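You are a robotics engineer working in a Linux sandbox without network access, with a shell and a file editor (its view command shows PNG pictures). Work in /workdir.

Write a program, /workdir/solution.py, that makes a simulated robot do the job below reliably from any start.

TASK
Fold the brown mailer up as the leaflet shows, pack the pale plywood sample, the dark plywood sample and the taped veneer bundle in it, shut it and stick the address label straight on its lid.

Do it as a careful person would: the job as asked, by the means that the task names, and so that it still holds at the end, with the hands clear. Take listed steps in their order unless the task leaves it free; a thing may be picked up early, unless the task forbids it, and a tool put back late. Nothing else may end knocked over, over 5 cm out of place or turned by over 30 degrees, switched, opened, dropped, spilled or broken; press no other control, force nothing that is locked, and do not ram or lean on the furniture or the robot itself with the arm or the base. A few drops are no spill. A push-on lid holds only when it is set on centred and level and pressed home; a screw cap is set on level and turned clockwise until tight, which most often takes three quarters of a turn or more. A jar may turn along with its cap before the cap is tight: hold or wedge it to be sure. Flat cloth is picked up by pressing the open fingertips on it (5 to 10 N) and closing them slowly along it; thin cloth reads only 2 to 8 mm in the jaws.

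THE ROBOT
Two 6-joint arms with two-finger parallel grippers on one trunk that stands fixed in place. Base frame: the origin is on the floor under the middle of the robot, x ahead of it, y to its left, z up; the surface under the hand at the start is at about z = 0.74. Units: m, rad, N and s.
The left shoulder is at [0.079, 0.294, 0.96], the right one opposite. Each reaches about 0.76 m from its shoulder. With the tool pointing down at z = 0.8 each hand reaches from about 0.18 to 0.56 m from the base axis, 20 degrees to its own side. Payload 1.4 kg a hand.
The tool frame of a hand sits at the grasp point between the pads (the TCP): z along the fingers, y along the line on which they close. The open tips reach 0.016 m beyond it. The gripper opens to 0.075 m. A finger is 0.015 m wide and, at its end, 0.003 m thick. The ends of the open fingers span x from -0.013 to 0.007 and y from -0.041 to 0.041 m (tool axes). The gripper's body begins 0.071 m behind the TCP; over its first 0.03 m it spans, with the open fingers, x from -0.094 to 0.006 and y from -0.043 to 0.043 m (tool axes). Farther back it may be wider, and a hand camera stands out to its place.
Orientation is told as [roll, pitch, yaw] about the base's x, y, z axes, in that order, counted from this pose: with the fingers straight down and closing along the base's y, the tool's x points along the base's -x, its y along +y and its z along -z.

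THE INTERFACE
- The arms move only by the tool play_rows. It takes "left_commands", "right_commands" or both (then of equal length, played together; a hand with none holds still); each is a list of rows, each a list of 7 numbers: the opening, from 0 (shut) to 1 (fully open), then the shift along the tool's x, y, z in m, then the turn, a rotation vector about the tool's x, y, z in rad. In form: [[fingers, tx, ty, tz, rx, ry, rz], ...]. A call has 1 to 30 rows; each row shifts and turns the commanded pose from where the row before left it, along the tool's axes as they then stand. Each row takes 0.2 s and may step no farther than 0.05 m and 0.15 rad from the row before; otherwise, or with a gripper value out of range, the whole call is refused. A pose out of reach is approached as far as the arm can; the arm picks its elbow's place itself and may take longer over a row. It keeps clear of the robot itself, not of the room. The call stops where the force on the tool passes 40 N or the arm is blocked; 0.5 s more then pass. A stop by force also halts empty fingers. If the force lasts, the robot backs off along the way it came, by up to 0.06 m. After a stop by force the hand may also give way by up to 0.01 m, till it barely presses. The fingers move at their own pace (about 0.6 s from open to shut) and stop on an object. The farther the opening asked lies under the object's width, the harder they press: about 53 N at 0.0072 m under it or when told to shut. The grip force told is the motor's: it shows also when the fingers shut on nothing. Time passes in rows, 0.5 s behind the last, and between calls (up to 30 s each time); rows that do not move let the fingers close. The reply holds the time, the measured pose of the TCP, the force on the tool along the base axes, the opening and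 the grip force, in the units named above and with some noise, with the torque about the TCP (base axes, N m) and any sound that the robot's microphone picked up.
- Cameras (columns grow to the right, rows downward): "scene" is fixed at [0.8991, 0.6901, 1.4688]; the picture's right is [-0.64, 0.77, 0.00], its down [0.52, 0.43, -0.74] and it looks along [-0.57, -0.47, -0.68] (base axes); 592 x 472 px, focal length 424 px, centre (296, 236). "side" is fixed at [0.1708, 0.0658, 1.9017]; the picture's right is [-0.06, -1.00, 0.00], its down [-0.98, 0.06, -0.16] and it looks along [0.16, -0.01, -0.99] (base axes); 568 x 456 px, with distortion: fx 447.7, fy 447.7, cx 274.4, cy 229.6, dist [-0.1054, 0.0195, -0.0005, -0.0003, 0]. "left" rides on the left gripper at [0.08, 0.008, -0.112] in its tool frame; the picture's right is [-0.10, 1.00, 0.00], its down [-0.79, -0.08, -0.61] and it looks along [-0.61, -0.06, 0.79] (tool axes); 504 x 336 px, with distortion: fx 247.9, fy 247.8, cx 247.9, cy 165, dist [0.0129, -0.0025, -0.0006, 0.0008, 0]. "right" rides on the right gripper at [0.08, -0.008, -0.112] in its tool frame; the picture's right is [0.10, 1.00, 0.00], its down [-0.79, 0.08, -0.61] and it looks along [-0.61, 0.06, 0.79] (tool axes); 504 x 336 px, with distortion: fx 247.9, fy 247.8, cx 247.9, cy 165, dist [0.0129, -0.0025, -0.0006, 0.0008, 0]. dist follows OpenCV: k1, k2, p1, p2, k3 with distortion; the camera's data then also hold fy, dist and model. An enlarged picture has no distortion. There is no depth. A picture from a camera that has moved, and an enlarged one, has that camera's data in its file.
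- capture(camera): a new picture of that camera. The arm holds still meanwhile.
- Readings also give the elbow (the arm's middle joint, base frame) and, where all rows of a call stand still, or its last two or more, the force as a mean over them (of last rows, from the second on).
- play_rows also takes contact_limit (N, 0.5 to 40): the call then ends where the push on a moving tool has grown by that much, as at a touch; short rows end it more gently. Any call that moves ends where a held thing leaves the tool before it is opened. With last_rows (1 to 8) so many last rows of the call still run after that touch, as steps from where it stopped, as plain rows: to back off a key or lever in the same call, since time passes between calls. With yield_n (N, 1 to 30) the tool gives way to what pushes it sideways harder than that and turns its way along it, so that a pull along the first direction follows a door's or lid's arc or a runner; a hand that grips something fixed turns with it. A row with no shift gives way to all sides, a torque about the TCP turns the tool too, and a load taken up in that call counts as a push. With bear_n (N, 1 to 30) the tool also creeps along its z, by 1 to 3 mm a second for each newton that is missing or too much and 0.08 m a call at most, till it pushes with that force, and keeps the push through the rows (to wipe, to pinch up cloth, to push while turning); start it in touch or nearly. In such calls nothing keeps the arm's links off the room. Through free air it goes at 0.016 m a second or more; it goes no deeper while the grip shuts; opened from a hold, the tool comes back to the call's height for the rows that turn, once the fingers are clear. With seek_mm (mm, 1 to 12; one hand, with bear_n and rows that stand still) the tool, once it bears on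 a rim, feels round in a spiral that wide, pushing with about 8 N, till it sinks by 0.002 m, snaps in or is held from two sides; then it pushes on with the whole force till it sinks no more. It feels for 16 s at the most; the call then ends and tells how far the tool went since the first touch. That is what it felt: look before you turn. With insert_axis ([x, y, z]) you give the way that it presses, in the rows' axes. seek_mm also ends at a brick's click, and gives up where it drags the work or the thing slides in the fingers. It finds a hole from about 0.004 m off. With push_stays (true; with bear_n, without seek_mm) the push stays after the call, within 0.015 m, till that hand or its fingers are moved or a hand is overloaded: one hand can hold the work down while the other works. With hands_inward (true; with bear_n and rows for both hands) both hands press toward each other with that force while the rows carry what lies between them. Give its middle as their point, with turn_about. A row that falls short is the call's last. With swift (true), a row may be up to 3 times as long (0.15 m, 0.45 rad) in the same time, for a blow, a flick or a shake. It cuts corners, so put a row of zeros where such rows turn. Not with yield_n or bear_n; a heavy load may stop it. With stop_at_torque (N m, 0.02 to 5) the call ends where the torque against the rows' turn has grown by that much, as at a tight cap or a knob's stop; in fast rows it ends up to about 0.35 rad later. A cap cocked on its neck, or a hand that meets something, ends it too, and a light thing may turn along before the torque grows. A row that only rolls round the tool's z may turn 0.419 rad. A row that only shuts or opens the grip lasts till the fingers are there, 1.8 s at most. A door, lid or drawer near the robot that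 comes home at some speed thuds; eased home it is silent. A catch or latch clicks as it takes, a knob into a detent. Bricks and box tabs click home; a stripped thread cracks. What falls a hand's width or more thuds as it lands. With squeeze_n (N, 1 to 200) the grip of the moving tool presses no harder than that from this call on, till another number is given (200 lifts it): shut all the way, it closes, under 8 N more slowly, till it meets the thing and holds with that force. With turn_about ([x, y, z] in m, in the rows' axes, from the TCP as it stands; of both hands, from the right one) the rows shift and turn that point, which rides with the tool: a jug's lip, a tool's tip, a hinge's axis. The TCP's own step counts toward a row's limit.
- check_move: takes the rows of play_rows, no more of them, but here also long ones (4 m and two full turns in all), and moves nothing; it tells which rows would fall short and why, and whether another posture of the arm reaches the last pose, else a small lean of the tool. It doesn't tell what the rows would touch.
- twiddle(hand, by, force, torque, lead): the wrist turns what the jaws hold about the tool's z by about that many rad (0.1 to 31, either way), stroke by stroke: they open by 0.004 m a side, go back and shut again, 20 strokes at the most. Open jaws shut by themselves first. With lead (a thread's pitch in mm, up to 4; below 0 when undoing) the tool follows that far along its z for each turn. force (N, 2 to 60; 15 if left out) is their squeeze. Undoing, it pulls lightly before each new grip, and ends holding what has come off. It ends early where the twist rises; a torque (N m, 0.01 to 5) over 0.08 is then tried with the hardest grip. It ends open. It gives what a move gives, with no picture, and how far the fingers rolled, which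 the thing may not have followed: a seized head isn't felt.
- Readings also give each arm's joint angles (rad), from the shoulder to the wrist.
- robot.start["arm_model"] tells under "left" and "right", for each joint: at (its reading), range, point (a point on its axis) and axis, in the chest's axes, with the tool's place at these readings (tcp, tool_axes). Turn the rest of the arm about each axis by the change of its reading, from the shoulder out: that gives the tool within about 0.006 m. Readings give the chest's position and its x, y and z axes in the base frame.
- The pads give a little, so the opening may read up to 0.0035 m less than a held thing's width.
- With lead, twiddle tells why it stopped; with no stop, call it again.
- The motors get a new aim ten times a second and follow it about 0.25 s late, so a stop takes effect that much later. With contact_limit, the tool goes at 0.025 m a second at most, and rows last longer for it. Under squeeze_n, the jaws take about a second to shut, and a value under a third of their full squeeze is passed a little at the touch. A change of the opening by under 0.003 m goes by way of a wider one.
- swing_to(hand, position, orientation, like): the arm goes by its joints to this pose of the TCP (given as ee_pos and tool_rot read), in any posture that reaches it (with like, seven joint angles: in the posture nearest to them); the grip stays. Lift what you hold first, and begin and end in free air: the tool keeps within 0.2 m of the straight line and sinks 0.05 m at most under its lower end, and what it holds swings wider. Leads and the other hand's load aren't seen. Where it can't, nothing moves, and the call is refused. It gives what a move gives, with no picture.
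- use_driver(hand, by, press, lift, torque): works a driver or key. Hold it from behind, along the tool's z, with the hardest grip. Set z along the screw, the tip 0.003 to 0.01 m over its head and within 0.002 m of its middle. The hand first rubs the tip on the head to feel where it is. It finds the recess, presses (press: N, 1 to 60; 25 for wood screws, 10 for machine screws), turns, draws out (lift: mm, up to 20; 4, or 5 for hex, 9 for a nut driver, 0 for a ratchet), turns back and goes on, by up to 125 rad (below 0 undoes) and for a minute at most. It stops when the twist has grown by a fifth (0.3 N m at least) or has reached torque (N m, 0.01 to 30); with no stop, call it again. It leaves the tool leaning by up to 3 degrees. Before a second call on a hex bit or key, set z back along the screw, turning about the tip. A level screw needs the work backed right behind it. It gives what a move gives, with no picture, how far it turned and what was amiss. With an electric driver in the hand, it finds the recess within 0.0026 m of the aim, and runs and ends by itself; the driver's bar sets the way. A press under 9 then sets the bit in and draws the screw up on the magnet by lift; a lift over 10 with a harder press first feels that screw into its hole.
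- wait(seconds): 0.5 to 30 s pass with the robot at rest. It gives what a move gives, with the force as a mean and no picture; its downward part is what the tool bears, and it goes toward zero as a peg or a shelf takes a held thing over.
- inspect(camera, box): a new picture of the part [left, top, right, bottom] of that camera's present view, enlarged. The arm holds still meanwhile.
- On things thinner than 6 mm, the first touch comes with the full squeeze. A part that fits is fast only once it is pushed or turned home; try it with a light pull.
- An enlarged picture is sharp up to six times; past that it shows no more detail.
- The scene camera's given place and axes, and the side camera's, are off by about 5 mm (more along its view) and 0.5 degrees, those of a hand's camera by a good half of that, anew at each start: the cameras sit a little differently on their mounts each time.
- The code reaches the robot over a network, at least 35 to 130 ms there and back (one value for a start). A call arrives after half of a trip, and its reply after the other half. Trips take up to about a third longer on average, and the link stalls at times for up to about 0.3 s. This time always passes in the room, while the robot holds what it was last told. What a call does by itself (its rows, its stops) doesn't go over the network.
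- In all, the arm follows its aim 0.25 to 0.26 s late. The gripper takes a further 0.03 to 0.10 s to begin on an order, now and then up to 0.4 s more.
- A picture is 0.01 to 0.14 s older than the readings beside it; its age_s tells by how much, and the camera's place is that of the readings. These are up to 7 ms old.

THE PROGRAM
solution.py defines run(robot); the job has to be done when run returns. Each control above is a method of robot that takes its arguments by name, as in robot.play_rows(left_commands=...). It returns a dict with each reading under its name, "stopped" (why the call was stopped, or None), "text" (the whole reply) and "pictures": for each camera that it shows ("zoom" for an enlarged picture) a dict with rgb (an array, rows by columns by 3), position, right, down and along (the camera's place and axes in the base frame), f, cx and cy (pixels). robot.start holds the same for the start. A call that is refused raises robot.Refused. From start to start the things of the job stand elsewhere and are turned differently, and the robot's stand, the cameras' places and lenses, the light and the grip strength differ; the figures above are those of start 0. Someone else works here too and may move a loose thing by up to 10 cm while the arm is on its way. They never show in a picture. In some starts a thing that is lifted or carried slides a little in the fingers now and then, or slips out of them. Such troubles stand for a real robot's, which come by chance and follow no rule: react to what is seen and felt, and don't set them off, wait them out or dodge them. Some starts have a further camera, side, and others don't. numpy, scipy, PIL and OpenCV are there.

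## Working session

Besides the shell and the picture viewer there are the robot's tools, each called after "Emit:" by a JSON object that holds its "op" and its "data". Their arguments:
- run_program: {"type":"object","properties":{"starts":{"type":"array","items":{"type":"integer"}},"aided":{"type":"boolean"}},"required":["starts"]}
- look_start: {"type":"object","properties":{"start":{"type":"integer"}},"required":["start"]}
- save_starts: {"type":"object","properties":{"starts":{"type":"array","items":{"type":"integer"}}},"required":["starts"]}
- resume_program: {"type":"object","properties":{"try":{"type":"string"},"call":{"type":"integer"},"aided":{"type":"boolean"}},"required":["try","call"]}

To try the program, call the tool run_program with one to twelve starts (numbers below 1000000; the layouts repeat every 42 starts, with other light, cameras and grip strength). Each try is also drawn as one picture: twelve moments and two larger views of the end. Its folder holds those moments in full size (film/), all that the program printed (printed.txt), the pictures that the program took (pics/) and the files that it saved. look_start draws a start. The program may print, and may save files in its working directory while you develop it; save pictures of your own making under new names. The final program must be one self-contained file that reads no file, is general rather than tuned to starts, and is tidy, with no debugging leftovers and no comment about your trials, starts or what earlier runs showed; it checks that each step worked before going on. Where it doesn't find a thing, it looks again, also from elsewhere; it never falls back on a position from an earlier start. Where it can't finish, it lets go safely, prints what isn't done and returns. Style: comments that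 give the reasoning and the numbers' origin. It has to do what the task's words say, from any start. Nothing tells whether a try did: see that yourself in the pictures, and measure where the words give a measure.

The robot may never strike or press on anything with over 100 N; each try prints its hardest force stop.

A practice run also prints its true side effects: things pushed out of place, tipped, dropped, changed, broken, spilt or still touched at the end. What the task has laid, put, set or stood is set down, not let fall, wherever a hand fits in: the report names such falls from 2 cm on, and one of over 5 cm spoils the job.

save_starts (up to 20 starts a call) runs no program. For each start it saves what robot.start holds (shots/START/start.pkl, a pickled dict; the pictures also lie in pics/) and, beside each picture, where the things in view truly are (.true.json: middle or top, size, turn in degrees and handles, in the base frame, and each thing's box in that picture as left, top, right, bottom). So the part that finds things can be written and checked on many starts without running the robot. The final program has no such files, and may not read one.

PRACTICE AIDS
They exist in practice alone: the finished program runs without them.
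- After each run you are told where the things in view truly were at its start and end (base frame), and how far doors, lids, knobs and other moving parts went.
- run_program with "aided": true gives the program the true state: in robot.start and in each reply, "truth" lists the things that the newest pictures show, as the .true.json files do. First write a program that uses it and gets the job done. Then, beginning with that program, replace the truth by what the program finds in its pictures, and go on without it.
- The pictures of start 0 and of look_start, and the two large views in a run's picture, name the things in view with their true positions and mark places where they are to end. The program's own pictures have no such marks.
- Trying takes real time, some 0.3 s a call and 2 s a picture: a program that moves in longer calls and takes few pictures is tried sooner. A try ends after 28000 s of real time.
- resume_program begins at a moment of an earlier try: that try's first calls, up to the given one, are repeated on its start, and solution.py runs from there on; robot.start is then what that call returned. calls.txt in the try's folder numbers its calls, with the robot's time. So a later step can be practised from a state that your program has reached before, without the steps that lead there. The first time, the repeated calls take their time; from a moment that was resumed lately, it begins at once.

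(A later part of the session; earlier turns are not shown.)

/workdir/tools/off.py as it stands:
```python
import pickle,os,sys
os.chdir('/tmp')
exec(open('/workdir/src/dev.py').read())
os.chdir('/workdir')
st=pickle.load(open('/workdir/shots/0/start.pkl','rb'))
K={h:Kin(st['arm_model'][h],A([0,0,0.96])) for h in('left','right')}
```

```bash
cd /workdir; cat src/lib.py src/geo.py
```

```text
import numpy as np, cv2, time, copy, pickle, os, re
from scipy.spatial.transform import Rotation as Rot
from scipy.sparse import coo_matrix
from scipy.sparse.csgraph import dijkstra
np.set_printoptions(precision=1,suppress=True,linewidth=200)
A=np.array; rad=np.radians; deg=np.degrees; norm=np.linalg.norm
START=int((os.path.basename(os.getcwd())+'start0').split('start')[1]); VAR=START//42
LOG=open('log.txt','w'); REC=open('rec.pkl','wb')
def log(*a): print(*a,file=LOG,flush=True)
def unit(v): v=A(v,float); return v/norm(v)
def expm(v): return cv2.Rodrigues(A(v,float))[0]
def logm(R): return Rot.from_matrix(R).as_rotvec()
def rot(ax,d): return expm(unit(ax)*rad(d))
def frame(z,x):
    z=unit(z); x=unit(A(x,float)-z*(z@A(x,float))); return np.stack([x,np.cross(z,x),z],1)
def dirv(tilt,az): return A([np.sin(rad(tilt))*np.cos(rad(az)),np.sin(rad(tilt))*np.sin(rad(az)),-np.cos(rad(tilt))])
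def aim(tilt,az,roll=0):
    """tool pointing toward az, tilt from straight down; roll 0 has the camera underneath/behind, +90 on the left of the pointing way"""
    return frame(dirv(tilt,az),dirv(tilt-90,az))@rot(Z,roll)
X,Y,Z=np.eye(3)
TIP=A([2.,0,15]); KJ=A([80,80,80,10,10,10.]); DEAD=rad([.24,.68,.42,.3,.4,.4]); TABLE=740.; GIVE=A([.001,.001,.0008,.006,.006,.006])
LIM=A([[-2.583,3.019],[-1.536,2.059],[.035,3.054],[-1.536,1.536],[.035,3.107],[-2.059,2.059]])
LEFT,RIGHT=-1,1; NAME={LEFT:'left',RIGHT:'right'}
L1,L2,L3,KINK,WRIST=264.,252.3,73.5,.2405,A([44.,0,167.])
class Short(Exception): pass
class Stopped(Short): pass
def fk(h,q):
    """place and axes of the tool, and a point on each joint's axis and that axis, for joint angles q[...,6]"""
    q1,q2,q3,q4,q5,q6=np.moveaxis(q[...,None],-2,0); sin,cos=np.sin,np.cos
    er=X*cos(h*q1)+Y*sin(h*q1); et=Y*cos(h*q1)-X*sin(h*q1); d=lambda a:er*sin(a)+Z*cos(a); ph=q2+q3+q4
    p0=A([60,-300*h,960.])+0*er; p1=p0+20*er; p2=p1+L1*d(q2); p3=p2+L2*d(q2+q3-KINK); w=p3+L3*d(ph)
    x=d(ph+np.pi/2); y=et*sin(q5)-h*d(ph)*cos(q5); z=h*et*cos(q5)+d(ph)*sin(q5)
    R=np.stack([x*cos(q6)+h*y*sin(q6),y*cos(q6)-h*x*sin(q6),z],-1)
    return w+R@WRIST,R,np.stack([p0,p1,p2,p3,w,w],-2),np.stack([h*Z+0*er,et,et,et,h*x,h*z],-2)
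def ik(h,p,R):
    """joint angles for poses p[...,3], R[...,3,3] and the least distance to a joint's end (below 0: out of reach)"""
    w=p-R@WRIST-[60,-300*h,960]; az=np.arctan2(w[...,1],w[...,0]); er=np.stack([np.cos(az),np.sin(az),0*az],-1); et=np.cross(Z,er)
    dot=lambda a,b:(a*b).sum(-1); x,z=R[...,0],R[...,2]
    be=np.arcsin(np.clip(dot(z,et),-1,1)); ph=np.arctan2(dot(z,er),z[...,2])%(2*np.pi)
    n=-er*np.cos(ph)[...,None]+Z*np.sin(ph)[...,None]; ro=np.arctan2(dot(x,np.cross(n,z)),-dot(x,n))
    r=dot(w,er)-20-L3*np.sin(ph); u=w[...,2]-L3*np.cos(ph); c=(r*r+u*u-L1*L1-L2*L2)/(2*L1*L2); e=np.arccos(np.clip(c,-1,1))
    q2=np.arctan2(r,u)-np.arctan2(L2*np.sin(e),L1+L2*np.cos(e)); q=np.stack([h*az,q2,e+KINK,ph-q2-e-KINK,np.pi/2-h*be,h*ro],-1)
    return q,np.minimum(np.minimum(q-LIM[:,0],LIM[:,1]-q).min(-1),2*(.97-c))
class G:
    """goal of a hand: tool point pt at p with axes R (box frame), opening g in mm, pressing with F"""
    def __init__(s,p,R,g=0,F=(0,0,0),pt=TIP): s.p=A(p,float); s.R=R; s.g=g; s.F=A(F,float); s.pt=A(pt,float)
    def but(s,**k):
        d=dict(p=s.p,R=s.R,g=s.g,F=s.F,pt=s.pt); d.update(k); return G(**d)
    def by(s,*d,**k): return s.but(p=s.p+A(d),**k)
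    def side(s,h):
        if h==RIGHT: return s
        m=A([-1,1,1]); t=A([1,-1,1]); return G(s.p*m,m[:,None]*s.R*t,s.g,s.F*m,s.pt*t)
def mount(h): return frame([-.609,h*.0597,.791],[h*.0975,.9952,0]),A([80,-8.*h,-111.6])
def weight(O,W,hand):
    """torque of the arm's own weight about each joint, N m"""
    c=A([O[0],(O[1]+O[2])/2,(O[2]+O[3])/2,O[4],O[4],hand]); m=A([0,1.2,1,.5,0,.9])*.00981
    M=np.cumsum(m[::-1])[::-1]; lever=np.cumsum((c*m[:,None])[::-1],0)[::-1]-O*M[:,None]
    return lever[:,0]*W[:,1]-lever[:,1]*W[:,0]
# spread of the hidden errors: joint zeros, joint give per N m, joint play, link lengths, base tilt, base shift, camera turn, camera shift
SPREAD=np.r_[rad([2,1.5,1.5,2.5,1.5,4]),0,.001,.001,.005,.005,0,rad([.06]*6),[2]*5,rad([.5,.5]),12,12,4,rad([.25]*3),3,3,3]
USUAL=np.r_[[0]*6,0,.0009,.0005,.005,.005,0,rad([-.13,-.04,-.01,0,-.07,-.04]),[0]*16]
def true_pose(h,q,play,cal):
    p,R,O,W=fk(h,q); p,R,O,W=fk(h,q+cal[:6]+cal[6:12]*weight(O,W,p+R@[-44,0,-90.])+cal[12:18]*play/DEAD)
    d=O[1:5]-O[:4]; p=p+cal[18:22]@(d/norm(d,axis=1)[:,None])+cal[22]*W[1]; Q=expm([cal[23],cal[24],0])
    return O[0]+Q@(p-O[0])+cal[25:28],Q@R
def true_camera(h,q,play,cal):
    p,R=true_pose(h,q,play,cal); Rm,pm=mount(h); return R@expm(cal[28:31])@Rm,p+R@(pm+cal[31:34])
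class Arm:
    def __init__(s,h,start): s.h=h; s.cal=USUAL.copy(); s.doubt=np.eye(len(USUAL)); s.read(start); s.g=s.opening; s.rest(); s.astray=False
    def pose(s,q): return true_pose(s.h,q,s.play,s.cal)
    def solve(s,p,R,q):
        """joint readings that truly put the tool at p, R; q is a posture near by"""
        for _ in range(2):
            pt,Rt=s.pose(q); pn,Rn,_,_=fk(s.h,q); q,m=ik(s.h,p+pn-pt,R@Rt.T@Rn)
        return q,m
    def read(s,l):
        n=NAME[s.h]; s.qm=np.delete(A(l[n+'_joint angles']),2); s.opening=l[n+'_opening']*1000; s.force=A(l[n+'_force']); s.grip=l[n+'_grasp_force']
    def rest(s): s.q=s.qm.copy(); s.qc=s.qm.copy(); s.F=np.zeros(3); s.play=np.zeros(6); s.bend=np.zeros(6); s.trim=np.zeros(6); s.pt=TIP
    def state(s): return {k:getattr(s,k) for k in('q','qc','F','play','bend','trim','pt','g','cal')}
class Rig:
    def __init__(s,robot):
        s.r=robot; s.last=robot.start; s.arm={h:Arm(h,robot.start) for h in NAME}; s.th={}; s.ang={k:0 for k in(*PANELS,'tilt')}; s.held={}; s.nz=0; s.clicks=0
        s.cams=dict(robot.start['pictures']); s.blocks={}; s.things={}; s.packed=[]; s.fixed={c:np.zeros(6) for c in('scene','side') if c in s.cams}
        if CMD:
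            for h in NAME: s.arm[h].__dict__.update(CMD[h])
            s.th,s.ang=CMD['th'],CMD['ang']; s.set(*CMD['box'])
        s.truth()
    def truth(s):
        for t in s.last.get('truth',[]):
            s.th[t['name']]=t
            if t['name']=='brown mailer': s.ang['tilt']=t['tilt']*(t['tilt']>2)
            if 'now' in t: s.ang[''.join(w[0] for w in t['name'].split()[2:])]=t['now']
    def box(s):
        m=s.th['brown mailer']; s.set(m['centre'][0]*1000,m['centre'][1]*1000,(m['yaw']+270)%360-270)
    def set(s,x,y,yaw): s.c=A([x,y,TABLE]); s.yaw=yaw; s.M=rot(Z,yaw)
    def into(s,g,pose):
        """a goal given in the frame of a thing at this pose, in the mailer's frame"""
        M=s.M.T@rot(Z,pose[2]); return g.but(p=s.M.T@([*pose[:2],TABLE]-s.c)+M@g.p,R=M@g.R,F=M@g.F)
    def world(s,x,y,yaw): return (*(s.c+s.M@[x,y,0])[:2],s.yaw+yaw)
    def at(s,h,pt=TIP):
        p,R=s.arm[h].pose(s.arm[h].qm-s.arm[h].bend); return s.M.T@(p+R@pt-s.c)
    def axes(s,h): return s.M.T@s.arm[h].pose(s.arm[h].qm-s.arm[h].bend)[1]
    def goal(s,h,pt=TIP):
        a=s.arm[h]; p,R=a.pose(a.q); return G(s.M.T@(p+R@pt-s.c),s.M.T@R,a.g,s.M.T@a.F,pt)
    def need(s,h):
        """the further force that would bring the tool point to its goal"""
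        a=s.arm[h]; p,R,O,W=fk(h,a.q); J=np.cross(W,p+R@a.pt-O); C=J.T@(J/KJ[:,None])/1000+1.5*np.eye(3)
        return s.M.T@np.linalg.solve(C,s.M@(s.goal(h,a.pt).p-s.at(h,a.pt)))
    def go(s,T,v=40,tag='',hold=0,w=0.12,rows=1,tries=1,**k):
        T={h:(g if isinstance(g,list) else [g]) for h,g in T.items()}
        seq={h:[] for h in T}; cur={h:s.arm[h].state() for h in T}
        for i in range(max(map(len,T.values()))):
            n=rows; leg={}
            for h,gs in T.items():
                g=gs[min(i,len(gs)-1)]; c=cur[h]; p,R=s.arm[h].pose(c['q']); p=p+R@g.pt
                dp=s.c+s.M@g.p-p; dr=logm(R.T@s.M@g.R); dF=s.M@g.F-c['F']; leg[h]=(g,p,R,dp,dr,dF,c['F'],c['g'],c['pt'])
                n=max(n,int(np.ceil(max(norm(dp)/v,norm(dr)/w,norm(dF)/5)-1e-3)))
            for h,(g,p,R,dp,dr,dF,F0,g0,pt0) in leg.items():
                for j in range(1,n+1):
                    u=j/n; c=cur[h]; Q=R@expm(dr*u); P=p+dp*u; q,m=s.arm[h].solve(P-Q@g.pt,Q,c['q'])
                    if m<-.03: raise Short(f'{tag} {h} ik {deg(m):.0f} leg {i} {deg(q).round()}')
                    pn,Rn,O,W=fk(h,q); F=F0+dF*u; play=np.clip(c['play']+2*(q-c['q']),-DEAD,DEAD)
                    J=np.cross(W,pn+Rn@(pt0+(g.pt-pt0)*u)-O); tau=J@F/1000; tau*=min(1,92/(norm(tau*(1/KJ+GIVE)@J)+1e-6))
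                    qc=np.clip(q+play+c['trim']+tau*(1/KJ+GIVE),LIM[:,0]+.01,LIM[:,1]-.01)
                    cur[h]=dict(q=q,bend=tau*GIVE,trim=c['trim'],qc=qc,F=F,play=play,pt=g.pt,g=g0+(g.g-g0)*u); seq[h].append(cur[h])
        for h in seq: seq[h]+=[seq[h][-1]]*hold
        others={h:s.goal(h,a.pt) for h,a in s.arm.items() if h not in T and a.F.any()}
        try: s.play(seq,tag,**k)
        except Stopped:
            tries+=.75*(tries>0 and 'left the tool' in s.last['text'])
            if tries<1: raise
            if others: s.go(others,tries=.9)
            left={h:g[int(np.argmin([norm(e.p-s.at(h,e.pt)) for e in g])):] for h,g in T.items()}; s.go(left,v=v*.7,tag=tag,hold=hold,w=w,tries=tries-1,**k)
    def exact(s,h,g,within=1.2,**k):
        """goes to a goal in free air and takes out what the joints' friction leaves"""
        s.go({h:g},**k); a=s.arm[h]
        for _ in range(4):
            if max(norm(s.at(h,pt)-s.goal(h,pt).p) for pt in(TIP+Y*a.g/2,TIP-Y*a.g/2))<within: break
            e=np.clip(a.q-a.qm,-.02,.02); s.play({h:[dict(a.state(),trim=a.trim+e,qc=a.qc+e)]},'')
    def grip(s,h,g,hold=1,**k):
        a=s.arm[h]; s.go({h:s.goal(h,a.pt).but(g=g)},hold=hold,**k)
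    def joints(s,Q,g=None,tag=''):
        seq={}
        for h,way in Q.items():
            a=s.arm[h]; q0,play=a.q,a.play; seq[h]=[]
            for q in np.atleast_2d(way):
                play=np.clip(play+2*(q-q0),-DEAD,DEAD); n=int(np.ceil(np.abs(q-q0).max()/.1))
                seq[h]+=[dict(q=v,qc=v+play,F=np.zeros(3),play=play,bend=np.zeros(6),trim=np.zeros(6),pt=TIP,g=a.g if g is None else g) for v in np.linspace(q0,q,n+1)[1:]]; q0=q
        n=max(map(len,seq.values()))
        if n: s.play({h:v+v[-1:]*(n-len(v)) for h,v in seq.items() if v},tag)
    def anchor(s,h):
        """rows are relative; after one that fell short, a swing to the present pose makes the commanded pose known again"""
        a=s.arm[h]; p,R,_,_=fk(h,a.qc); before=a.qm-a.qc
        try: s.last={**s.last,**s.r.swing_to(hand=NAME[h],position=list(p/1000),orientation=list(Rot.from_matrix(R@np.diag([-1,1,-1])).as_euler('xyz')),like=list(np.insert(a.qc,2,0)))}
        except s.r.Refused as e: a.astray=True; return log('anchor refused',e)
        a.read(s.last); a.astray=False; log('anchor',s.last['t'],deg(before),deg(a.qm-a.qc),s.last['stopped'] or '')
    def balls(s,h): a=s.arm[h]; return balls(h,a.q+a.cal[:6],a.g)+a.cal[25:28].astype(np.float32)
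    def play(s,seq,tag,**k):
        T=seq; h=list(T)[0]
        steps=[]; first=prev={h:s.arm[h].state() for h in T}
        for i in range(len(seq[h])):
            ends={h:(fk(h,prev[h]['qc']),fk(h,seq[h][i]['qc'])) for h in T}
            n=int(np.ceil(max(max(norm(b[0]-a[0])/48,norm(logm(a[1].T@b[1]))/.145,1e-3) for a,b in ends.values())))
            for j in range(1,n+1): steps.append({h:dict(seq[h][i],qc=prev[h]['qc']+(seq[h][i]['qc']-prev[h]['qc'])*j/n) for h in T})
            prev={h:seq[h][i] for h in T}
        for i in range(0,len(steps),30):
            kw={NAME[h]+'_commands':[] for h in T}
            for st in steps[i:i+30]:
                for h,c in st.items():
                    a=s.arm[h]; p,R,_,_=fk(h,a.qc); p1,R1,_,_=fk(h,c['qc']); a.__dict__.update(c)
                    kw[NAME[h]+'_commands'].append([float(np.clip(c['g']/75,0,1)),*(R.T@(p1-p)/1000),*logm(R.T@R1)])
            s.last=s.r.play_rows(**kw,**k); s.truth()
            for a in s.arm.values(): a.read(s.last)
            extra=[l for l in s.last['text'].split('\n') if len(l)>100 or not l.startswith(('t:','left_','right_','chest','left joints','right joints','stops so far'))]
            if extra: log('   !!',' | '.join(extra)[:400])
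            reset=any('commanded pose is now' in l for l in extra)
            text=s.last['text']; s.clicks+='click' in text
            if reset:
                for h in s.arm: s.arm[h].rest(); s.anchor(h)
                s.last['text']=text
            pickle.dump((tag,{**{h:a.state() for h,a in s.arm.items()},'th':s.th,'ang':s.ang,'box':(*s.c[:2],s.yaw)},{a:b for a,b in s.last.items() if a!='pictures'}),REC); REC.flush()
            if reset: s.show(tag,T); log('   q',deg(s.arm[h].qm).round()); raise Stopped('stopped')
            short=re.findall(r'(left|right) hand out of reach.*?row (\d+).*?short by ([\d.]+) m',s.last['text'])
            if short:
                k=i+min(int(row) for _,row,_ in short)-1
                for h in T:
                    a=s.arm[h]; a.__dict__.update(steps[k]); before=steps[k-1][h] if k else first[h]; lack=max([float(m)*1000 for n,_,m in short if n==NAME[h]],default=0)
                    a.qc=a.qc+(before['qc']-a.qc)*min(1,lack/(norm(fk(h,a.qc)[0]-fk(h,before['qc'])[0])+1e-6)); a.astray=a.astray or lack>0
                s.show(tag,T)
                if not all(norm(s.arm[h].F)>3 for h in T): raise Short('short')
                return
        if tag: s.show(tag,T)
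    def follow(s,h,goals,cap=5,tags=None,**k):
        dF=np.zeros(3)
        for i,g in enumerate(goals):
            s.go({h:g.but(F=g.F+dF)},tag=f'{tags}{i}' if tags else '',**k); dF=dF+.7*s.need(h); dF*=min(1,cap/norm(dF))
    def show(s,tag='',T=(LEFT,RIGHT)):
        o=f"{tag} {s.last['t']}"; f=lambda v:' '.join(f'{x:.0f}' for x in v)
        for h in T:
            a=s.arm[h]; t=s.at(h,a.pt)
            o+=f" {NAME[h][0].upper()}[{f(t)}] d[{f(t-s.goal(h,a.pt).p)}] F[{f(s.M.T@a.force)}]"+(f" o{a.opening:.0f}" if a.opening>.5 else '')
        if 'brown mailer' in s.th:
            m=s.th['brown mailer']; t=f" box[{f(s.M.T@(A(m['centre'])*1000-s.c))}]{m['yaw']-s.yaw:.0f}/{m['tilt']}".replace('-0','0')
            if t!=getattr(s,'bt',''): o+=t
            s.bt=t
        old=getattr(s,'shown',{}); log(o.replace('-0','0'),' '.join(f'{k}={v:.0f}' for k,v in sorted(s.ang.items()) if abs(v-old.get(k,0))>1.9))
        s.shown={k:(v if abs(v-old.get(k,0))>1.9 else old.get(k,0)) for k,v in s.ang.items()}
    def zoom(s,cam,p=(0,0,30),w=400):
        if cam not in s.cams or cam in NAME.values(): s.cams.update(s.r.capture(camera=cam)['pictures'])
        s.nz+=1
        c=s.cams[cam]; d=(s.c+s.M@A(p,float))/1000-c['position']; z=d@c['along']; u=A([c['cx'],c['cy']])+c['f']*A([d@c['right'],d@c['down']])/z
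        h=w/1000*c['f']/z/2; H,Wd=c['rgb'].shape[:2]
        s.last={**s.last,**s.r.inspect(camera=cam,box=[max(0,int(u[0]-h)),max(0,int(u[1]-h*.8)),min(Wd,int(u[0]+h)),min(H,int(u[1]+h*.8))])}; s.truth()
# ---- blank model (mm, box frame; origin on the table under the middle of the base) ----
def _mirror(half): return half+[(-x,y) for x,y in half[::-1]]
def _arc(cx,cy,r,a,b,n=4): return [(cx+r*np.cos(t),cy+r*np.sin(t)) for t in rad(np.linspace(a,b,n))]
PANELS={
 'base':(None,None,None,_mirror([(103.3,-61.5),(103.3,61.5)])),
 'fw':('base',(0,-61.5),(0,-1),_mirror([(0,-114.6),(7.8,-117.8),(11,-125.6),(101.2,-125.6),(101.2,-61.5)])[:-1]),
 'bw':('base',(0,61.5),(0,1),_mirror([(101.2,61.5),(101.2,124.3)])),
 'l':('bw',(0,124.3),(0,1),_mirror([(93.4,124.3),(93.4,244.2)])),
 'tf':('l',(0,244.2),(0,1),_mirror([(88.2,244.2)]+_arc(65.2,280.2,23,0,90))),
}
for _n,_s in (('r',1),('l',-1)):
    _m=lambda P,t=1:[(_s*x,t*y) for x,y in P]
    _ear=[(100,66),(154.6,66),(158.6,70),(158.6,107.6),(133.4,121.2),(100,123.6)]
    PANELS[_n+'fe']=('fw',(_s*100,0),(_s,0),_m(_ear,-1))
    PANELS[_n+'be']=('bw',(_s*100,0),(_s,0),_m(_ear))
    PANELS[_n+'ow']=('base',(_s*103.3,0),(_s,0),_m([(103.3,-63.2),(166.3,-63.2),(166.3,63.2),(103.3,63.2)]))
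    PANELS[_n+'wt']=(_n+'ow',(_s*166.3,0),(_s,0),_m([(166.3,-59),(173.1,-59),(173.1,59),(166.3,59)]))
    PANELS[_n+'iw']=(_n+'wt',(_s*173.1,0),(_s,0),_m([(173.1,-58.8),(235.8,-56.2),(235.8,56.2),(173.1,58.8)]))
    PANELS[_n+'lw']=('l',(_s*92,0),(_s,0),_m([(92,238.8),(147,220),(147,178.8),(132.6,155.6),(120.6,140.8),(110.6,133.6),(100.6,129.6),(92,128.4)]))
def fold(ang):
    """rotation and shift that take each flat panel's points to where they are at these crease angles"""
    T={}
    for n,(par,at,out,_) in PANELS.items():
        if par is None: R=rot(-X,ang.get('tilt',0)); h=A([0,61.5,1.5]); T[n]=R,h-R@h; continue
        h=A([at[0],at[1],1.5]); R=rot([out[1],-out[0],0],ang.get(n,0)); Rp,tp=T[par]
        T[n]=(Rp@R,Rp@(h-R@h)+tp)
    return T
def on(ang,n,x,y,z=1.5): R,t=fold(ang)[n]; return R@A([x,y,z])+t
```

```bash
cd /workdir; cat src/plan.py src/end.py
```

```text
# ---- room for the hands ----
def half_planes(poly):
    hull=cv2.convexHull(A(poly,np.float32))[:,0]; d=np.roll(hull,-1,0)-hull; n=d[:,::-1]*[1,-1]/norm(d,axis=1)[:,None]
    return n.astype(np.float32),(n*hull).sum(1).astype(np.float32)
SIDES={n:half_planes(p[3]) for n,p in PANELS.items()}
# a finger as balls: x, z, radius (half its thickness there)
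FINGER=A([(x,z,r) for z,r,xs in((6,2,(5,-9)),(-4,2.7,(4,-7,-16)),(-14,3.7,(3,-10,-22)),(-27,6.3,(1,-14,-28)),(-41,9.5,(-2,-20,-36)),(-55,11.5,(-5,-28,-52,-76))) for x in xs])
BODY=A([(x,y,-76,14) for x in(-80,-56,-32,-8) for y in(-31,0,31)]+[(-44,0,z,32) for z in(-108,-140,-172)]+[(82,0,-114,22),(50,0,-121,12),(20,0,-125,12)],float)
FOREARM=np.linspace(0,1,6)[:,None]; MOTOR=A([[45],[68]])
RADIUS=np.r_[FINGER[:,2],FINGER[:,2],BODY[:,3],[34]*len(MOTOR),[38]*len(FOREARM)].astype(np.float32)
BEHIND=TIP[2]-np.r_[FINGER[:,1],FINGER[:,1],BODY[:,2],[-180]*len(MOTOR),[-250]*len(FOREARM)]
WANT=np.clip(.11*BEHIND,1,20).astype(np.float32)
BULK=BEHIND>50
def balls(h,q,opening):
    p,R,O,W=fk(h,q); f=np.vstack([np.c_[FINGER[:,0],s*(opening/2+FINGER[:,2]),FINGER[:,1]] for s in(1,-1)]+[BODY[:,:3]])
    return np.concatenate([p[...,None,:]+f@np.swapaxes(R,-1,-2),O[...,4:5,:]-h*MOTOR*W[...,4:5,:],O[...,2:3,:]+FOREARM*(O[...,3:4,:]-O[...,2:3,:])],-2).astype(np.float32)
class Block:
    def __init__(s,centre,yaw,half): s.c=A(centre,np.float32); s.R=rot(Z,yaw).astype(np.float32); s.half=A(half,np.float32)
    def away(s,P): return norm(np.maximum(np.abs((P-s.c)@s.R)-s.half,0),axis=-1)
ROBOT=[Block([0,0,885],0,[180,420,60])]
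def room(b,B,ang,touch=(),detail=False,metric=False):
    """the least clearance of each set of balls B, as a share of what is wanted; the finger ends may touch the panels in touch"""
    gaps={'table':B[...,2]-TABLE,'robot':np.where(BEHIND<200,ROBOT[0].away(B),999),**{n:k.away(B) for n,k in b.blocks.items()}}; P=B.reshape(-1,3).T
    for n,(R,t) in fold(ang).items():
        side,reach=SIDES[n]; W=b.M@R@np.c_[np.r_[side.T,[0*reach]],Z]; d=W.T.astype(np.float32)@P-((b.c+b.M@t)@W+[*reach,1.5]).astype(np.float32)[:,None]
        gaps[n]=(np.sqrt(np.maximum(d[:-1].max(0),0)**2+d[-1]**2)-1.5).reshape(B.shape[:-1])
    for n in touch: gaps[n][...,BEHIND<touch[n]]=999
    if metric: return np.minimum.reduce(list(gaps.values())).min(-1)
    if detail: return {n:(round(float(((g-RADIUS)/WANT).min()),1),int(BEHIND[((g-RADIUS)/WANT).argmin()])) for n,g in gaps.items() if ((g-RADIUS)/WANT).min()<1}
    return ((np.minimum.reduce(list(gaps.values()))-RADIUS)/WANT).min(-1)
def apart(B,C):
    """the gap between each arm B[k] and the other arm C"""
    if not B.size: return np.zeros(B.shape[:-2])
    B=B[...,BULK,:]; C=C[BULK]; d=(B*B).sum(-1)[...,None]+(C*C).sum(-1)-2*B@C.T
    return (np.sqrt(np.maximum(d,0))-RADIUS[BULK,None]-RADIUS[BULK]).min((-1,-2))
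def cramp(share): return np.where(share<.3,np.inf,4*np.maximum(1.3-share,0)**2)
def crowd(gap): return np.where(gap<25,np.inf,(np.maximum(70-gap,0)/25)**2)
def rate(b,h,p,R,opening,ang,touch=(),pt=TIP):
    """joint angles, balls and cost of poses with the tool point pt at p; the cost is infinite where the arm can't be"""
    R=b.M@R; q,m=ik(h,b.c+p@b.M.T-R@pt-b.arm[h].cal[25:28],R); qr=q-b.arm[h].cal[:6]; m=deg(np.minimum(np.minimum(qr-LIM[:,0],LIM[:,1]-qr).min(-1),m+.05))
    ok=m>4; B=np.zeros((len(q),len(RADIUS),3),np.float32); cost=np.full(len(q),np.inf)
    if ok.any(): B[ok]=balls(h,q[ok],opening)+b.arm[h].cal[25:28].astype(np.float32); cost[ok]=cramp(room(b,B[ok],ang,touch))+(np.maximum(18-m[ok],0)/10)**2
    return q,B,cost
POSES=A([aim(t,az,r) for t in range(0,85,12) for az in np.arange(0,360,360/max(1,round(30*np.sin(rad(t))))) for r in range(0,360,15)])
class Stage:
    """a place of the finger tips, the creases' angles at that moment, and how much of the fingers may touch which panels"""
    fresh=False
    def __init__(s,p,ang,touch=(),opening=0,like=None): s.p=A(p,float); s.ang=ang; s.touch=touch; s.opening=opening; s.like=like
    def place(s,R): return s.p+0*R[:,0],s.like(R) if s.like else np.zeros(len(R))
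END=A([(x,y*r,z,r) for x,z,r in [(5,13.5,1.4),(-2,13.5,1.4),*FINGER[:14]] for y in(1,-1)],np.float32)
class Contact(Stage):
    """the shut fingers lie against the outer face of panel n at its point x, y, or gap short of it, with their tip or else their flank"""
    def __init__(s,n,x,y,ang,gap=0,also=(),most=13):
        s.R,t=fold(ang)[n]; s.at=A([x,y,0]); s.n=s.R[:,2]; s.gap=gap; s.most=most
        Stage.__init__(s,s.R@s.at+t,ang,{k:60 for k in(n,*also)})
    def off(s,R):
        L=(s.at+(END[:,:3]-TIP)@np.swapaxes(s.R.T@R,1,2)).astype(np.float32).reshape(-1,3); r=np.tile(END[:,3],len(R))
        over=np.any([(SIDES[k][0]@L[:,:2].T-SIDES[k][1][:,None]).max(0)<r for k in s.touch],0)
        return np.where(over,L[:,2]+r,0).reshape(len(R),-1).max(1,initial=0)
    def place(s,R): off=s.off(R); return s.p-(off+s.gap)[:,None]*s.n,np.where(off<s.most,(np.maximum(off-4,0)/(.3*s.most))**2,np.inf)
class Posed(Stage):
    """a stage of a few fixed ways of doing a step; goals has one goal for each way"""
    def __init__(s,goals,ang,touch=(),like=0): s.goals=goals; s.p=goals[0].p; s.ang=ang; s.touch=touch; s.opening=goals[0].g; s.like=like
def choices(b,h,stages):
    """for each stage the goals that this hand can take, their balls and cost, and the cost of coming from each goal of the stage before"""
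    out=[]; before=None
    for s in stages:
        if isinstance(s,Posed): R=A([g.R for g in s.goals]); p=A([g.p+g.R@(TIP-g.pt) for g in s.goals]); like=s.like+np.zeros(len(R))
        else: R=POSES[ik(h,b.c+b.M@s.p-b.M@POSES@TIP,b.M@POSES)[1]>0]; p,like=s.place(R) if len(R) else(R[:,0],A([]))
        k=np.flatnonzero(like<np.inf); q,B,c=rate(b,h,p[k],R[k],s.opening,s.ang,s.touch); c+=like[k]; keep=np.argsort(c)[:min(400,(c<np.inf).sum())]
        if not len(keep): log('   no pose',NAME[h],len(out)); return None
        k,q=k[keep],q[keep]; goals=[s.goals[i] if isinstance(s,Posed) else G(p[i],R[i],s.opening) for i in k]; step=None
        if s.fresh and before: step=np.zeros((len(before[0]),len(k)))
        elif before:
            turn=deg(np.arccos(np.clip((before[1].reshape(-1,9)@R[k].reshape(-1,9).T-1)/2,-1,1)))
            step=np.where(before[0][:,None]==k,0,np.inf) if isinstance(s,Posed) else np.where(turn<33,turn/30+(turn/25)**2,np.inf)
            swing=np.abs(before[2][:,None]-q[:,3:]).max(-1); step+=np.where(swing<1.2,(np.maximum(swing-.4,0)/.25)**2,np.inf)
        out.append((goals,B[keep],c[keep],step)); before=k,R[k],q[:,3:]
    return out
def chain(options,other=None,held=99):
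    """the cheapest way through the stages (Viterbi): its cost and the goal at each"""
    total=None; back=[]
    for i,(_,B,c,step) in enumerate(options):
        if step is not None: t=total[:,None]+step; back.append(t.argmin(0)); c=c+t.min(0)
        if other is not None and i<held: ok=c<np.inf; c=c.copy(); c[ok]+=crowd(apart(B[ok],other))
        total=c
    way=[total.argmin()]
    for j in back[::-1]: way.append(j[way[-1]])
    return total.min(),[o[0][i] for o,i in zip(options,way[::-1])]
SPOTS=A([(x,y,4.5) for x in(-66,-44,-22,0,22,44,66) for y in(-44,-22,0,22,33,44)])
LEAN=A([aim(t,az,r) for t in(0,14,26,36,46,52) for az in range(0,360,15) for r in(0,180) if t or not r]); LEANS={o:LEAN for o in(40,56,72)}
def holders(b,h,stages,near,most=40):
    """ways for a hand to press on the base through these stages, the better and unlike ones first"""
    found=[]; angs=list({str(s.ang):s.ang for s in stages}.values()); angs.sort(key=lambda a:-sum(a.values())); angs.append({n:a+20*(n[1:] in('fe','be') and a>45) for n,a in angs[0].items()}); tips=A([b.c+b.M@s.p for s in stages],np.float32)
    for o,R in LEANS.items():
        p=np.repeat(SPOTS,len(R),0); R=np.tile(R,(len(SPOTS),1,1)); q,B,c=rate(b,h,p,R,o,angs[0],{'base':20}); worst=np.zeros(len(c))
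        c+=near(p,o)+(1+R[:,2,2])*8; ok=np.flatnonzero(c<np.inf)
        c[ok]+=(np.maximum(110-(norm(B[ok][:,BULK,None]-tips,axis=-1).min(-1)-RADIUS[BULK]).min(-1),0)/25)**2; ok=ok[np.argsort(c[ok])[:500]]
        for ang in angs: worst[ok]=np.maximum(worst[ok],cramp(room(b,B[ok],ang,{'base':20})))
        found+=[(c[i]+2*worst[i],G(p[i],R[i],o),B[i]) for i in ok if worst[i]<np.inf]
    out=[]
    for f in sorted(found,key=lambda f:f[0]):
        if all(np.abs(f[2]-e[2])[BEHIND<200].max()>45 for e in out): out.append(f)
        if len(out)==most: break
    return out
class Handle:
    """a grip from above on the front wall or a back ear, by which that wall is set to the angles up"""
    def __init__(s,n,up,x,y,beta,cam): s.n,s.up,s.x,s.y,s.beta,s.cam=n,up,x,y,beta,cam; s.wall='fw' if n=='fw' else 'bw'
    def __repr__(s): return f'{s.n}/{s.x},{s.y}/{s.beta}/{s.cam}'
    def goal(s,ang,o=0,back=0,F=(0,0,0)):
        k=-1 if s.n=='fw' else 1; R,t=fold(ang)[s.n]; Q=rot(R[:,2],np.sign(s.x)*s.beta)@frame(-k*R[:,1],s.cam*R[:,0])
        g=G(R@[s.x,k*s.y,1.5]+t-back*Q[:,2],Q,o,F); g.handle=s; return g
    def states(s,ang):
        """the creases' angles on the way up"""
        steps=int(abs(s.up[s.wall]-ang[s.wall])/18)+1
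        return [bent(ang,**{k:ang[k]+(a-ang[k])*i/steps for k,a in s.up.items()}) for i in range(steps+1)]
    def eased(s,ang):
        """the angles through which the wall is let back to where it will rest"""
        top=bent(ang,**s.up)
        if s.n=='fw': return [bent(top,fw=min(top['fw'],max(ang['fw'],87)))]*3
        return [bent(top,bw=a) for a in np.linspace(top['bw'],max(ang['bw'],sprung(top['bw'])),3)]
    def path(s,ang,o=3):
        """pairs of goal and angles: above the grip, at it, up with the wall, and away again"""
        A0,*rest=s.states(ang)
        return [(s.goal(A0,28,d),A0) for d in(55,0)]+[(s.goal(e,o),e) for e in rest]+[(s.goal(e,28,55),e) for e in s.eased(ang)[::2]]
def handle_stages(ang,n,up):
    if n=='fw': spots=[(x,98,abs(x)/40-.8) for x in(-62,-32,32,62)]; betas=range(-50,51,10); upright=0
    else: s=1 if n[0]=='r' else -1; spots=[(s*132,98,0),(s*142,96,.2),(s*143,83,.5)]; upright=(ang['bw']+up['bw'])/2-90; betas=range(-130,31,8)
    ways,like=zip(*[(Handle(n,up,x,y,beta,cam),k+((beta-upright)/40)**2) for x,y,k in spots for beta in betas for cam in(1,-1) if abs(beta-upright)<60]); paths=[w.path(ang) for w in ways]
    return [Posed([p[i][0] for p in paths],e,{n:60},A(like)/len(paths[0])) for i,(_,e) in enumerate(paths[0])]
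def handles(b,h,stages,n,up,most=30):
    """ways for a hand to hold the mailer from above by its front wall or a back ear, through these stages"""
    own=handle_stages(b.ang,n,up); rated=[rate(b,h,A([g.p for g in s.goals]),A([g.R for g in s.goals]),s.opening,s.ang,s.touch) for s in own]
    B=rated[-3][1]; c=rated[-3][2].copy(); worst=np.max([r[2] for r in rated],0); ok=np.flatnonzero(worst<np.inf)
    if not len(ok): return []
    for ang in {str(s.ang):s.ang for s in stages}.values(): c[ok]=np.maximum(c[ok],cramp(room(b,B[ok],bent(ang,**up),{n:60})))
    c+=worst+own[0].like*len(own)
    return [(c[i],own[-3].goals[i],B[i]) for i in np.argsort(c)[:most] if c[i]<np.inf]
def by_front(angle): return 'fw',{'fw':angle,'tilt':0}
def by_ear(n,angle=90): return n,{'bw':angle,n:88}
def team(b,stages,near,best=(np.inf,),held=99):
    """which hand works and in what poses, and how the other holds the base down"""
    for h in NAME:
        options=choices(b,h,stages)
        if not options: continue
        alone=chain(options)[0]
        if alone>=best[0]: continue
        for c,g,B in holders(b,-h,stages[:held],near) if callable(near) else handles(b,-h,stages,*near):
            if c+alone>=best[0]: break
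            total,Rs=chain(options,B,held)
            if c+total<best[0]: best=c+total,h,g,stages,Rs
    return best
def travel(b,h,g,opening=None,load=0):
    """takes a hand to a goal in free air: straight by the joints if that is clear, else by way of one or two other postures"""
    a=b.arm[h]; R=b.M@g.R if isinstance(g,G) else None; o=a.g if opening is None else opening; rng=np.random.default_rng(0)
    q1=g if R is None else a.solve(b.c+b.M@g.p-R@g.pt,R,ik(h,b.c+b.M@g.p-R@g.pt,R)[0])[0]; other=b.balls(-h)
    def free(Q):
        B=balls(h,Q+a.cal[:6],max(o,a.g))+a.cal[25:28].astype(np.float32); share=np.minimum(room(b,B,b.ang),apart(B,other)/45)
        if load:
            p,R,_,_=fk(h,Q+a.cal[:6]); L=(p+R@TIP+a.cal[25:28]).astype(np.float32)[...,None,:]+0*B; share=np.minimum(share,(room(b,L,b.ang,metric=True)-load)/10)
        return share
    ends=free(A([a.q,q1])); u=np.linspace(0,1,17)[1:-1,None,None]
    def clear(q0,q1,s0,s1):
        far=want*2.5*np.abs(q1-q0).max(-1); need=np.minimum(np.minimum(s0-.1+u[...,0]*far,s1-.1+(1-u[...,0])*far),want)
        return (free(q0+u*(q1-q0))>=need).all(0)
    d=lambda p,q:norm(p-q,axis=-1); way=None
    for want in(1.6,1.1,.7):
        if clear(a.q[None],q1[None],*ends)[0]: way=[q1]; break
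        V=np.clip(a.q+rng.random((500,1))*(q1-a.q)+rng.normal(0,1,(500,6))*rng.uniform(.1,.7,(500,1))-[0,.2,.2,0,0,0],LIM[:,0]+.1,LIM[:,1]-.1)
        V=V[free(V)>want][:160]; first=clear(a.q,V,ends[0],2); last=clear(V,q1,2,ends[1])
        pairs=sorted((d(a.q,V[i])+d(V[i],V[j])+d(V[j],q1)+.3*(i!=j),i,j) for i in np.flatnonzero(first) for j in np.flatnonzero(last))
        way=next(([V[i],V[j],q1] for _,i,j in pairs[:150] if i==j or clear(V[i][None],V[j][None],2,2)[0]),None)
        if way: break
    else: raise Short(f'no way {NAME[h]} {ends} {first.sum()} {last.sum()}')
    b.joints({h:way},o)
def clasp(n,way,ang,o=0,back=0,F=(0,0,0)):
    """the jaws across panel n: their tips at its point, pointing along d in its plane"""
    at,d,cam=way; R,t=fold(ang)[n]; z=R@d; u=cam*R[:,2]; return G(R@[*at,1.5]+t-back*z,np.c_[np.cross(u,z),u,z],o,F)
def wing_pushes(b,n,goal=160):
    """the finger takes the wing low down, where it has little leverage on the lid's crease"""
    s=1 if n[0]=='r' else -1; r=b.ang[n]; out=[]
    for x,y in((137,180),):
        H=Hinge(b.ang,n,s*x,y); clear=lambda e:Stage(H.at(e[n],H.r+30,28)+25*Z,e)
        out.append(Push(b,n,lambda th:(s*x,y),r,goal,[clear(b.ang),Contact(n,s*x,y,b.ang,16)],lambda e:[clear(e)],along=lambda th:{'l':b.ang['l']+7*np.cos(rad(th))*min(1,(th-r)/20)}))
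    return out
def tuck_ways():
    return [(((s*x,y),[-s*np.sin(rad(lean)),-np.cos(rad(lean)),0],cam),(lean/90)**2) for lean,x,y in((0,0,260),(10,20,260),(20,25,261),(30,30,262),(40,36,263),(50,42,264),(60,48,266)) for s in(1,-1) for cam in(1,-1)]
def twist_stages(b,n,ways,path):
    ways,like=zip(*ways); angs=[b.ang]
    for k in path:
        a,e=angs[-1],bent(angs[-1],**k); m=int(max(abs(e[j]-a[j]) for j in k)/25)+1
        angs+=[{j:a[j]+(e[j]-a[j])*i/m for j in a} for i in range(1,m+1)]
    stage=lambda ang,*k:Posed([clasp(n,w,ang,*k) for w in ways],ang,{n:90},A(like)/6)
    return [stage(b.ang,28,62),stage(b.ang,28)]+[stage(a,3) for a in angs[1:]]+[stage(angs[-1],18),stage(angs[-1],18,62)]
def plan_twist(b,n,ways,path,near=None):
    stages=twist_stages(b,n,ways,path)
    if near: return team(b,stages,near)
    best=(np.inf,)
    for h in NAME:
        options=choices(b,h,stages); cost,goals=chain(options) if options else(np.inf,0)
        if cost<best[0]: best=cost,h,None,stages,goals
    return best
def twist(b,n,ways,paths,near=None,press=0,dwell=14):
    """grips panel n and turns it about its creases; the first of the paths that the arm can follow is taken"""
    for path in paths:
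        plan=plan_twist(b,n,ways,path,near)
        if len(plan)>1: break
    yield plan[0]
    cost,h,g,stages,goals=plan; log('plan twist',n,round(cost,1),NAME[h],path,goals[1].p,goals[1].R[:,2],goals[1].R[:,0],g and g.p); travel(b,h,goals[0],28)
    if g: hold(b,-h,g)
    b.go({h:goals[1]},v=12,tag='at'); b.grip(h,0,hold=3,squeeze_n=45); b.show('held')
    for i in range(2,len(goals)-2):
        before,now,after=(s.ang for s in stages[i-1:i+2]); b.go({h:goals[i].but(g=0,F=-press*fold(now)['l'][0][:,1])},v=10,w=.08,tag='twist')
        if any(before[k]<now[k]>after[k] for k in now): pause(b,dwell); b.show('top'); b.zoom('scene',(0,0,120),420)
    b.go({h:goals[-3].but(g=0)}); b.go({h:goals[-2]},hold=2,squeeze_n=200,tag='open'); b.go({h:goals[-1]},v=15,tag='off')
    if g: unhold(b,-h)
def near_middle(P): return norm(P[:,:2],axis=1)/50
def close_stages(b,x=0,rB=83):
    """the open jaws straddle the lid's front edge, one tip on the lid and one on the tuck flap"""
    ways=[(x,lean,cam,more) for x in(0,35,-35) for lean in(0,15,-15,30,-30,40,-40) for cam in(1,-1) for more in(0,8)]; like=A([(lean/30)**2+abs(x)/50+more/16 for x,lean,_,more in ways]); stages=[]
    touch={'l':70,'tf':70}
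    def add(th,phi,r,t,back=0,wider=0,press=0):
        ang=bent(b.ang,l=th,tf=phi,fw=90); T=fold(ang); goals=[]; nl=T['l'][0][:,2]; nt=T['tf'][0][:,2]
        for x,lean,cam,more in ways:
            R=rot(X,t+more)@rot(Y,lean)@frame(-Z,cam*X); u=R[:,1]*np.sign(R[1,1]); clear=abs(np.sin(rad(lean)))*5
            if press: p=on(ang,'l',x,124.3+r,-clear); o=wider; F=press*nl
            else:
                B=on(ang,'tf',x,244.2+r,-clear); o=(on(ang,'l',0,200,-clear)-B)@nl/(u@nl); p=B+o*u; rA=(p-on(ang,'l',x,124.3))@T['l'][0][:,1]
                F=nt*.68*moment('tf',phi,b.ang['tf'])/r if wider else A([0,.5,-3.5]); o=min(75,o+wider); p=B+o*u
            goals.append(G(p-back*R[:,2],R,o,F*(not back),TIP+(R.T@u)*o/2))
        stages.append(Posed(goals,ang,touch,like/10))
    th,phi=b.ang['l'],b.ang['tf']; lean=lambda l:max(0,l-27,th-8); add(th,phi,45,lean(0),40,20); add(th,phi,45,lean(0),8,20)
    for l,f,r,wider in((3,65,45,16),(6,85,45,12),(10,102,44,6),(16,112,43,0),(30,114,42,0),(42,114,41,0),(52,114,40,0),(60,114,40,0),(67,114,38,0)):
        if f>phi: l=max(l,th+l/3); add(l,f,r,lean(l),0,wider)
    for l,r,t in((68,rB,36),(70,rB,25),(73,rB-3,15),(80,rB-5,15),(88,rB-5,15)): add(l,90,r,t,0,75,4)
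    add(90,90,rB-5,5,45,75,1)
    return stages
def solo_plan(b,stages):
    best=(np.inf,)
    for h in NAME:
        options=choices(b,h,stages); cost,goals=chain(options) if options else(np.inf,0)
        if cost<best[0]: best=cost,h,None,stages,goals
    return best
def close(b):
    plan=solo_plan(b,close_stages(b)); yield plan[0]
    cost,h,_,stages,goals=plan; log('plan close',round(cost,1),NAME[h],goals[4].p,goals[4].R[:,2],[round(g.g) for g in goals]); travel(b,h,goals[0],goals[0].g); b.go({h:goals[1]},v=12,tag='at'); dF=0*Z
    for i,e in enumerate(goals[2:-1]):
        for k in range(3):
            b.go({h:e.but(F=e.F+dF)},v=7,w=.07,tag=f'close{i}'); need=b.need(h); dF=dF+.6*need; dF*=min(1,5/norm(dF))
            if norm(need)<1: break
        if i in(2,4,6,7,8,9): b.zoom('scene',(0,0,80),320); b.last={**b.last,**b.r.capture(camera=NAME[-h])}
    b.go({h:e.but(p=b.at(h,e.pt),F=-12*Z)},tag='press'); pause(b,15); b.show('pressed'); b.go({h:e.but(p=b.at(h,e.pt),F=0*Z)}); b.go({h:goals[-1]},v=10,tag='off')
def stick(b,x,y,z,panel='l'):
    f=b.blocks['feeder']=copy.copy(b.feeder); f.half=f.half-[12,12,6]; del b.blocks['label']; h=RIGHT; pre,take,up,over,put=take_label(b,b.world(x,y,0),z); P=take.p; touch={panel:20,'base':20}
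    def see(tag):
        b.zoom('scene',b.at(h),260); t=b.th['address label']; log('LAB',tag,b.at(h),b.M.T@(A(t['centre'])*1000-b.c),round(t['yaw']-b.yaw),t['tilt'],t['size'])
    travel(b,h,pre,28); b.go({h:take},v=10,tag='at'); b.grip(h,0,hold=4,squeeze_n=20); b.show('held'); see('held')
    b.go({h:take.by(*(up.p-P)*.3,g=0)},v=5,tag='peel'); b.go({h:up},v=8,tag='up'); see('up')
    arc=[put.by(0,77-L*np.cos(rad(a)),L*np.sin(rad(a))) for a,L in((50,92),(42,78),(30,79),(20,79),(10,79),(0,79))]
    travel(b,h,arc[0],load=40); see('over')
    b.go({h:arc[1:]},v=6,tag='arc'); see('arc')
    R=LEANS[56]; p=np.tile([x,y+22,z+1.5],(len(R),1)); _,B,c=rate(b,-h,p,R,40,b.ang,touch); ok=c<np.inf; c[ok]+=crowd(apart(B[ok],b.balls(h)))+3*np.abs(R[ok,1,1]); log('press',c.min())
    if c.min()==np.inf: raise Short('no press')
    hold(b,-h,G(p[0],R[c.argmin()],40),10); see('hold'); b.grip(h,10,hold=3); see('open'); b.go({h:[put.by(0,-24,1,g=10),put.by(0,-40,4,g=10)]},v=3,tag='off'); see('out'); unhold(b,-h); park(b,-h); b.go({h:put.by(0,-45,40,g=40)},tag='off'); see('away')
    g=G([x,y,z],frame(-Z,Y),44); g=min((g.but(R=rot(X,t)@g.R@rot(Z,r)) for t in(0,15) for r in(0,180)),key=lambda g:rate(b,h,g.p[None],g.R[None],44,b.ang,touch)[2][0]); travel(b,h,g.by(0,0,40),44)
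    for d in(0,-18,-38,18,38): b.go({h:[g.by(0,d,10),g.by(0,d,1),g.by(0,d,0,F=-10*Z)]},v=10,hold=1,tag='dab'); b.go({h:[g.by(0,d,1),g.by(0,d,10)]})
    b.go({h:g.by(0,38,50)}); park(b); b.zoom('right',(x,y,z),250); see('end')
```

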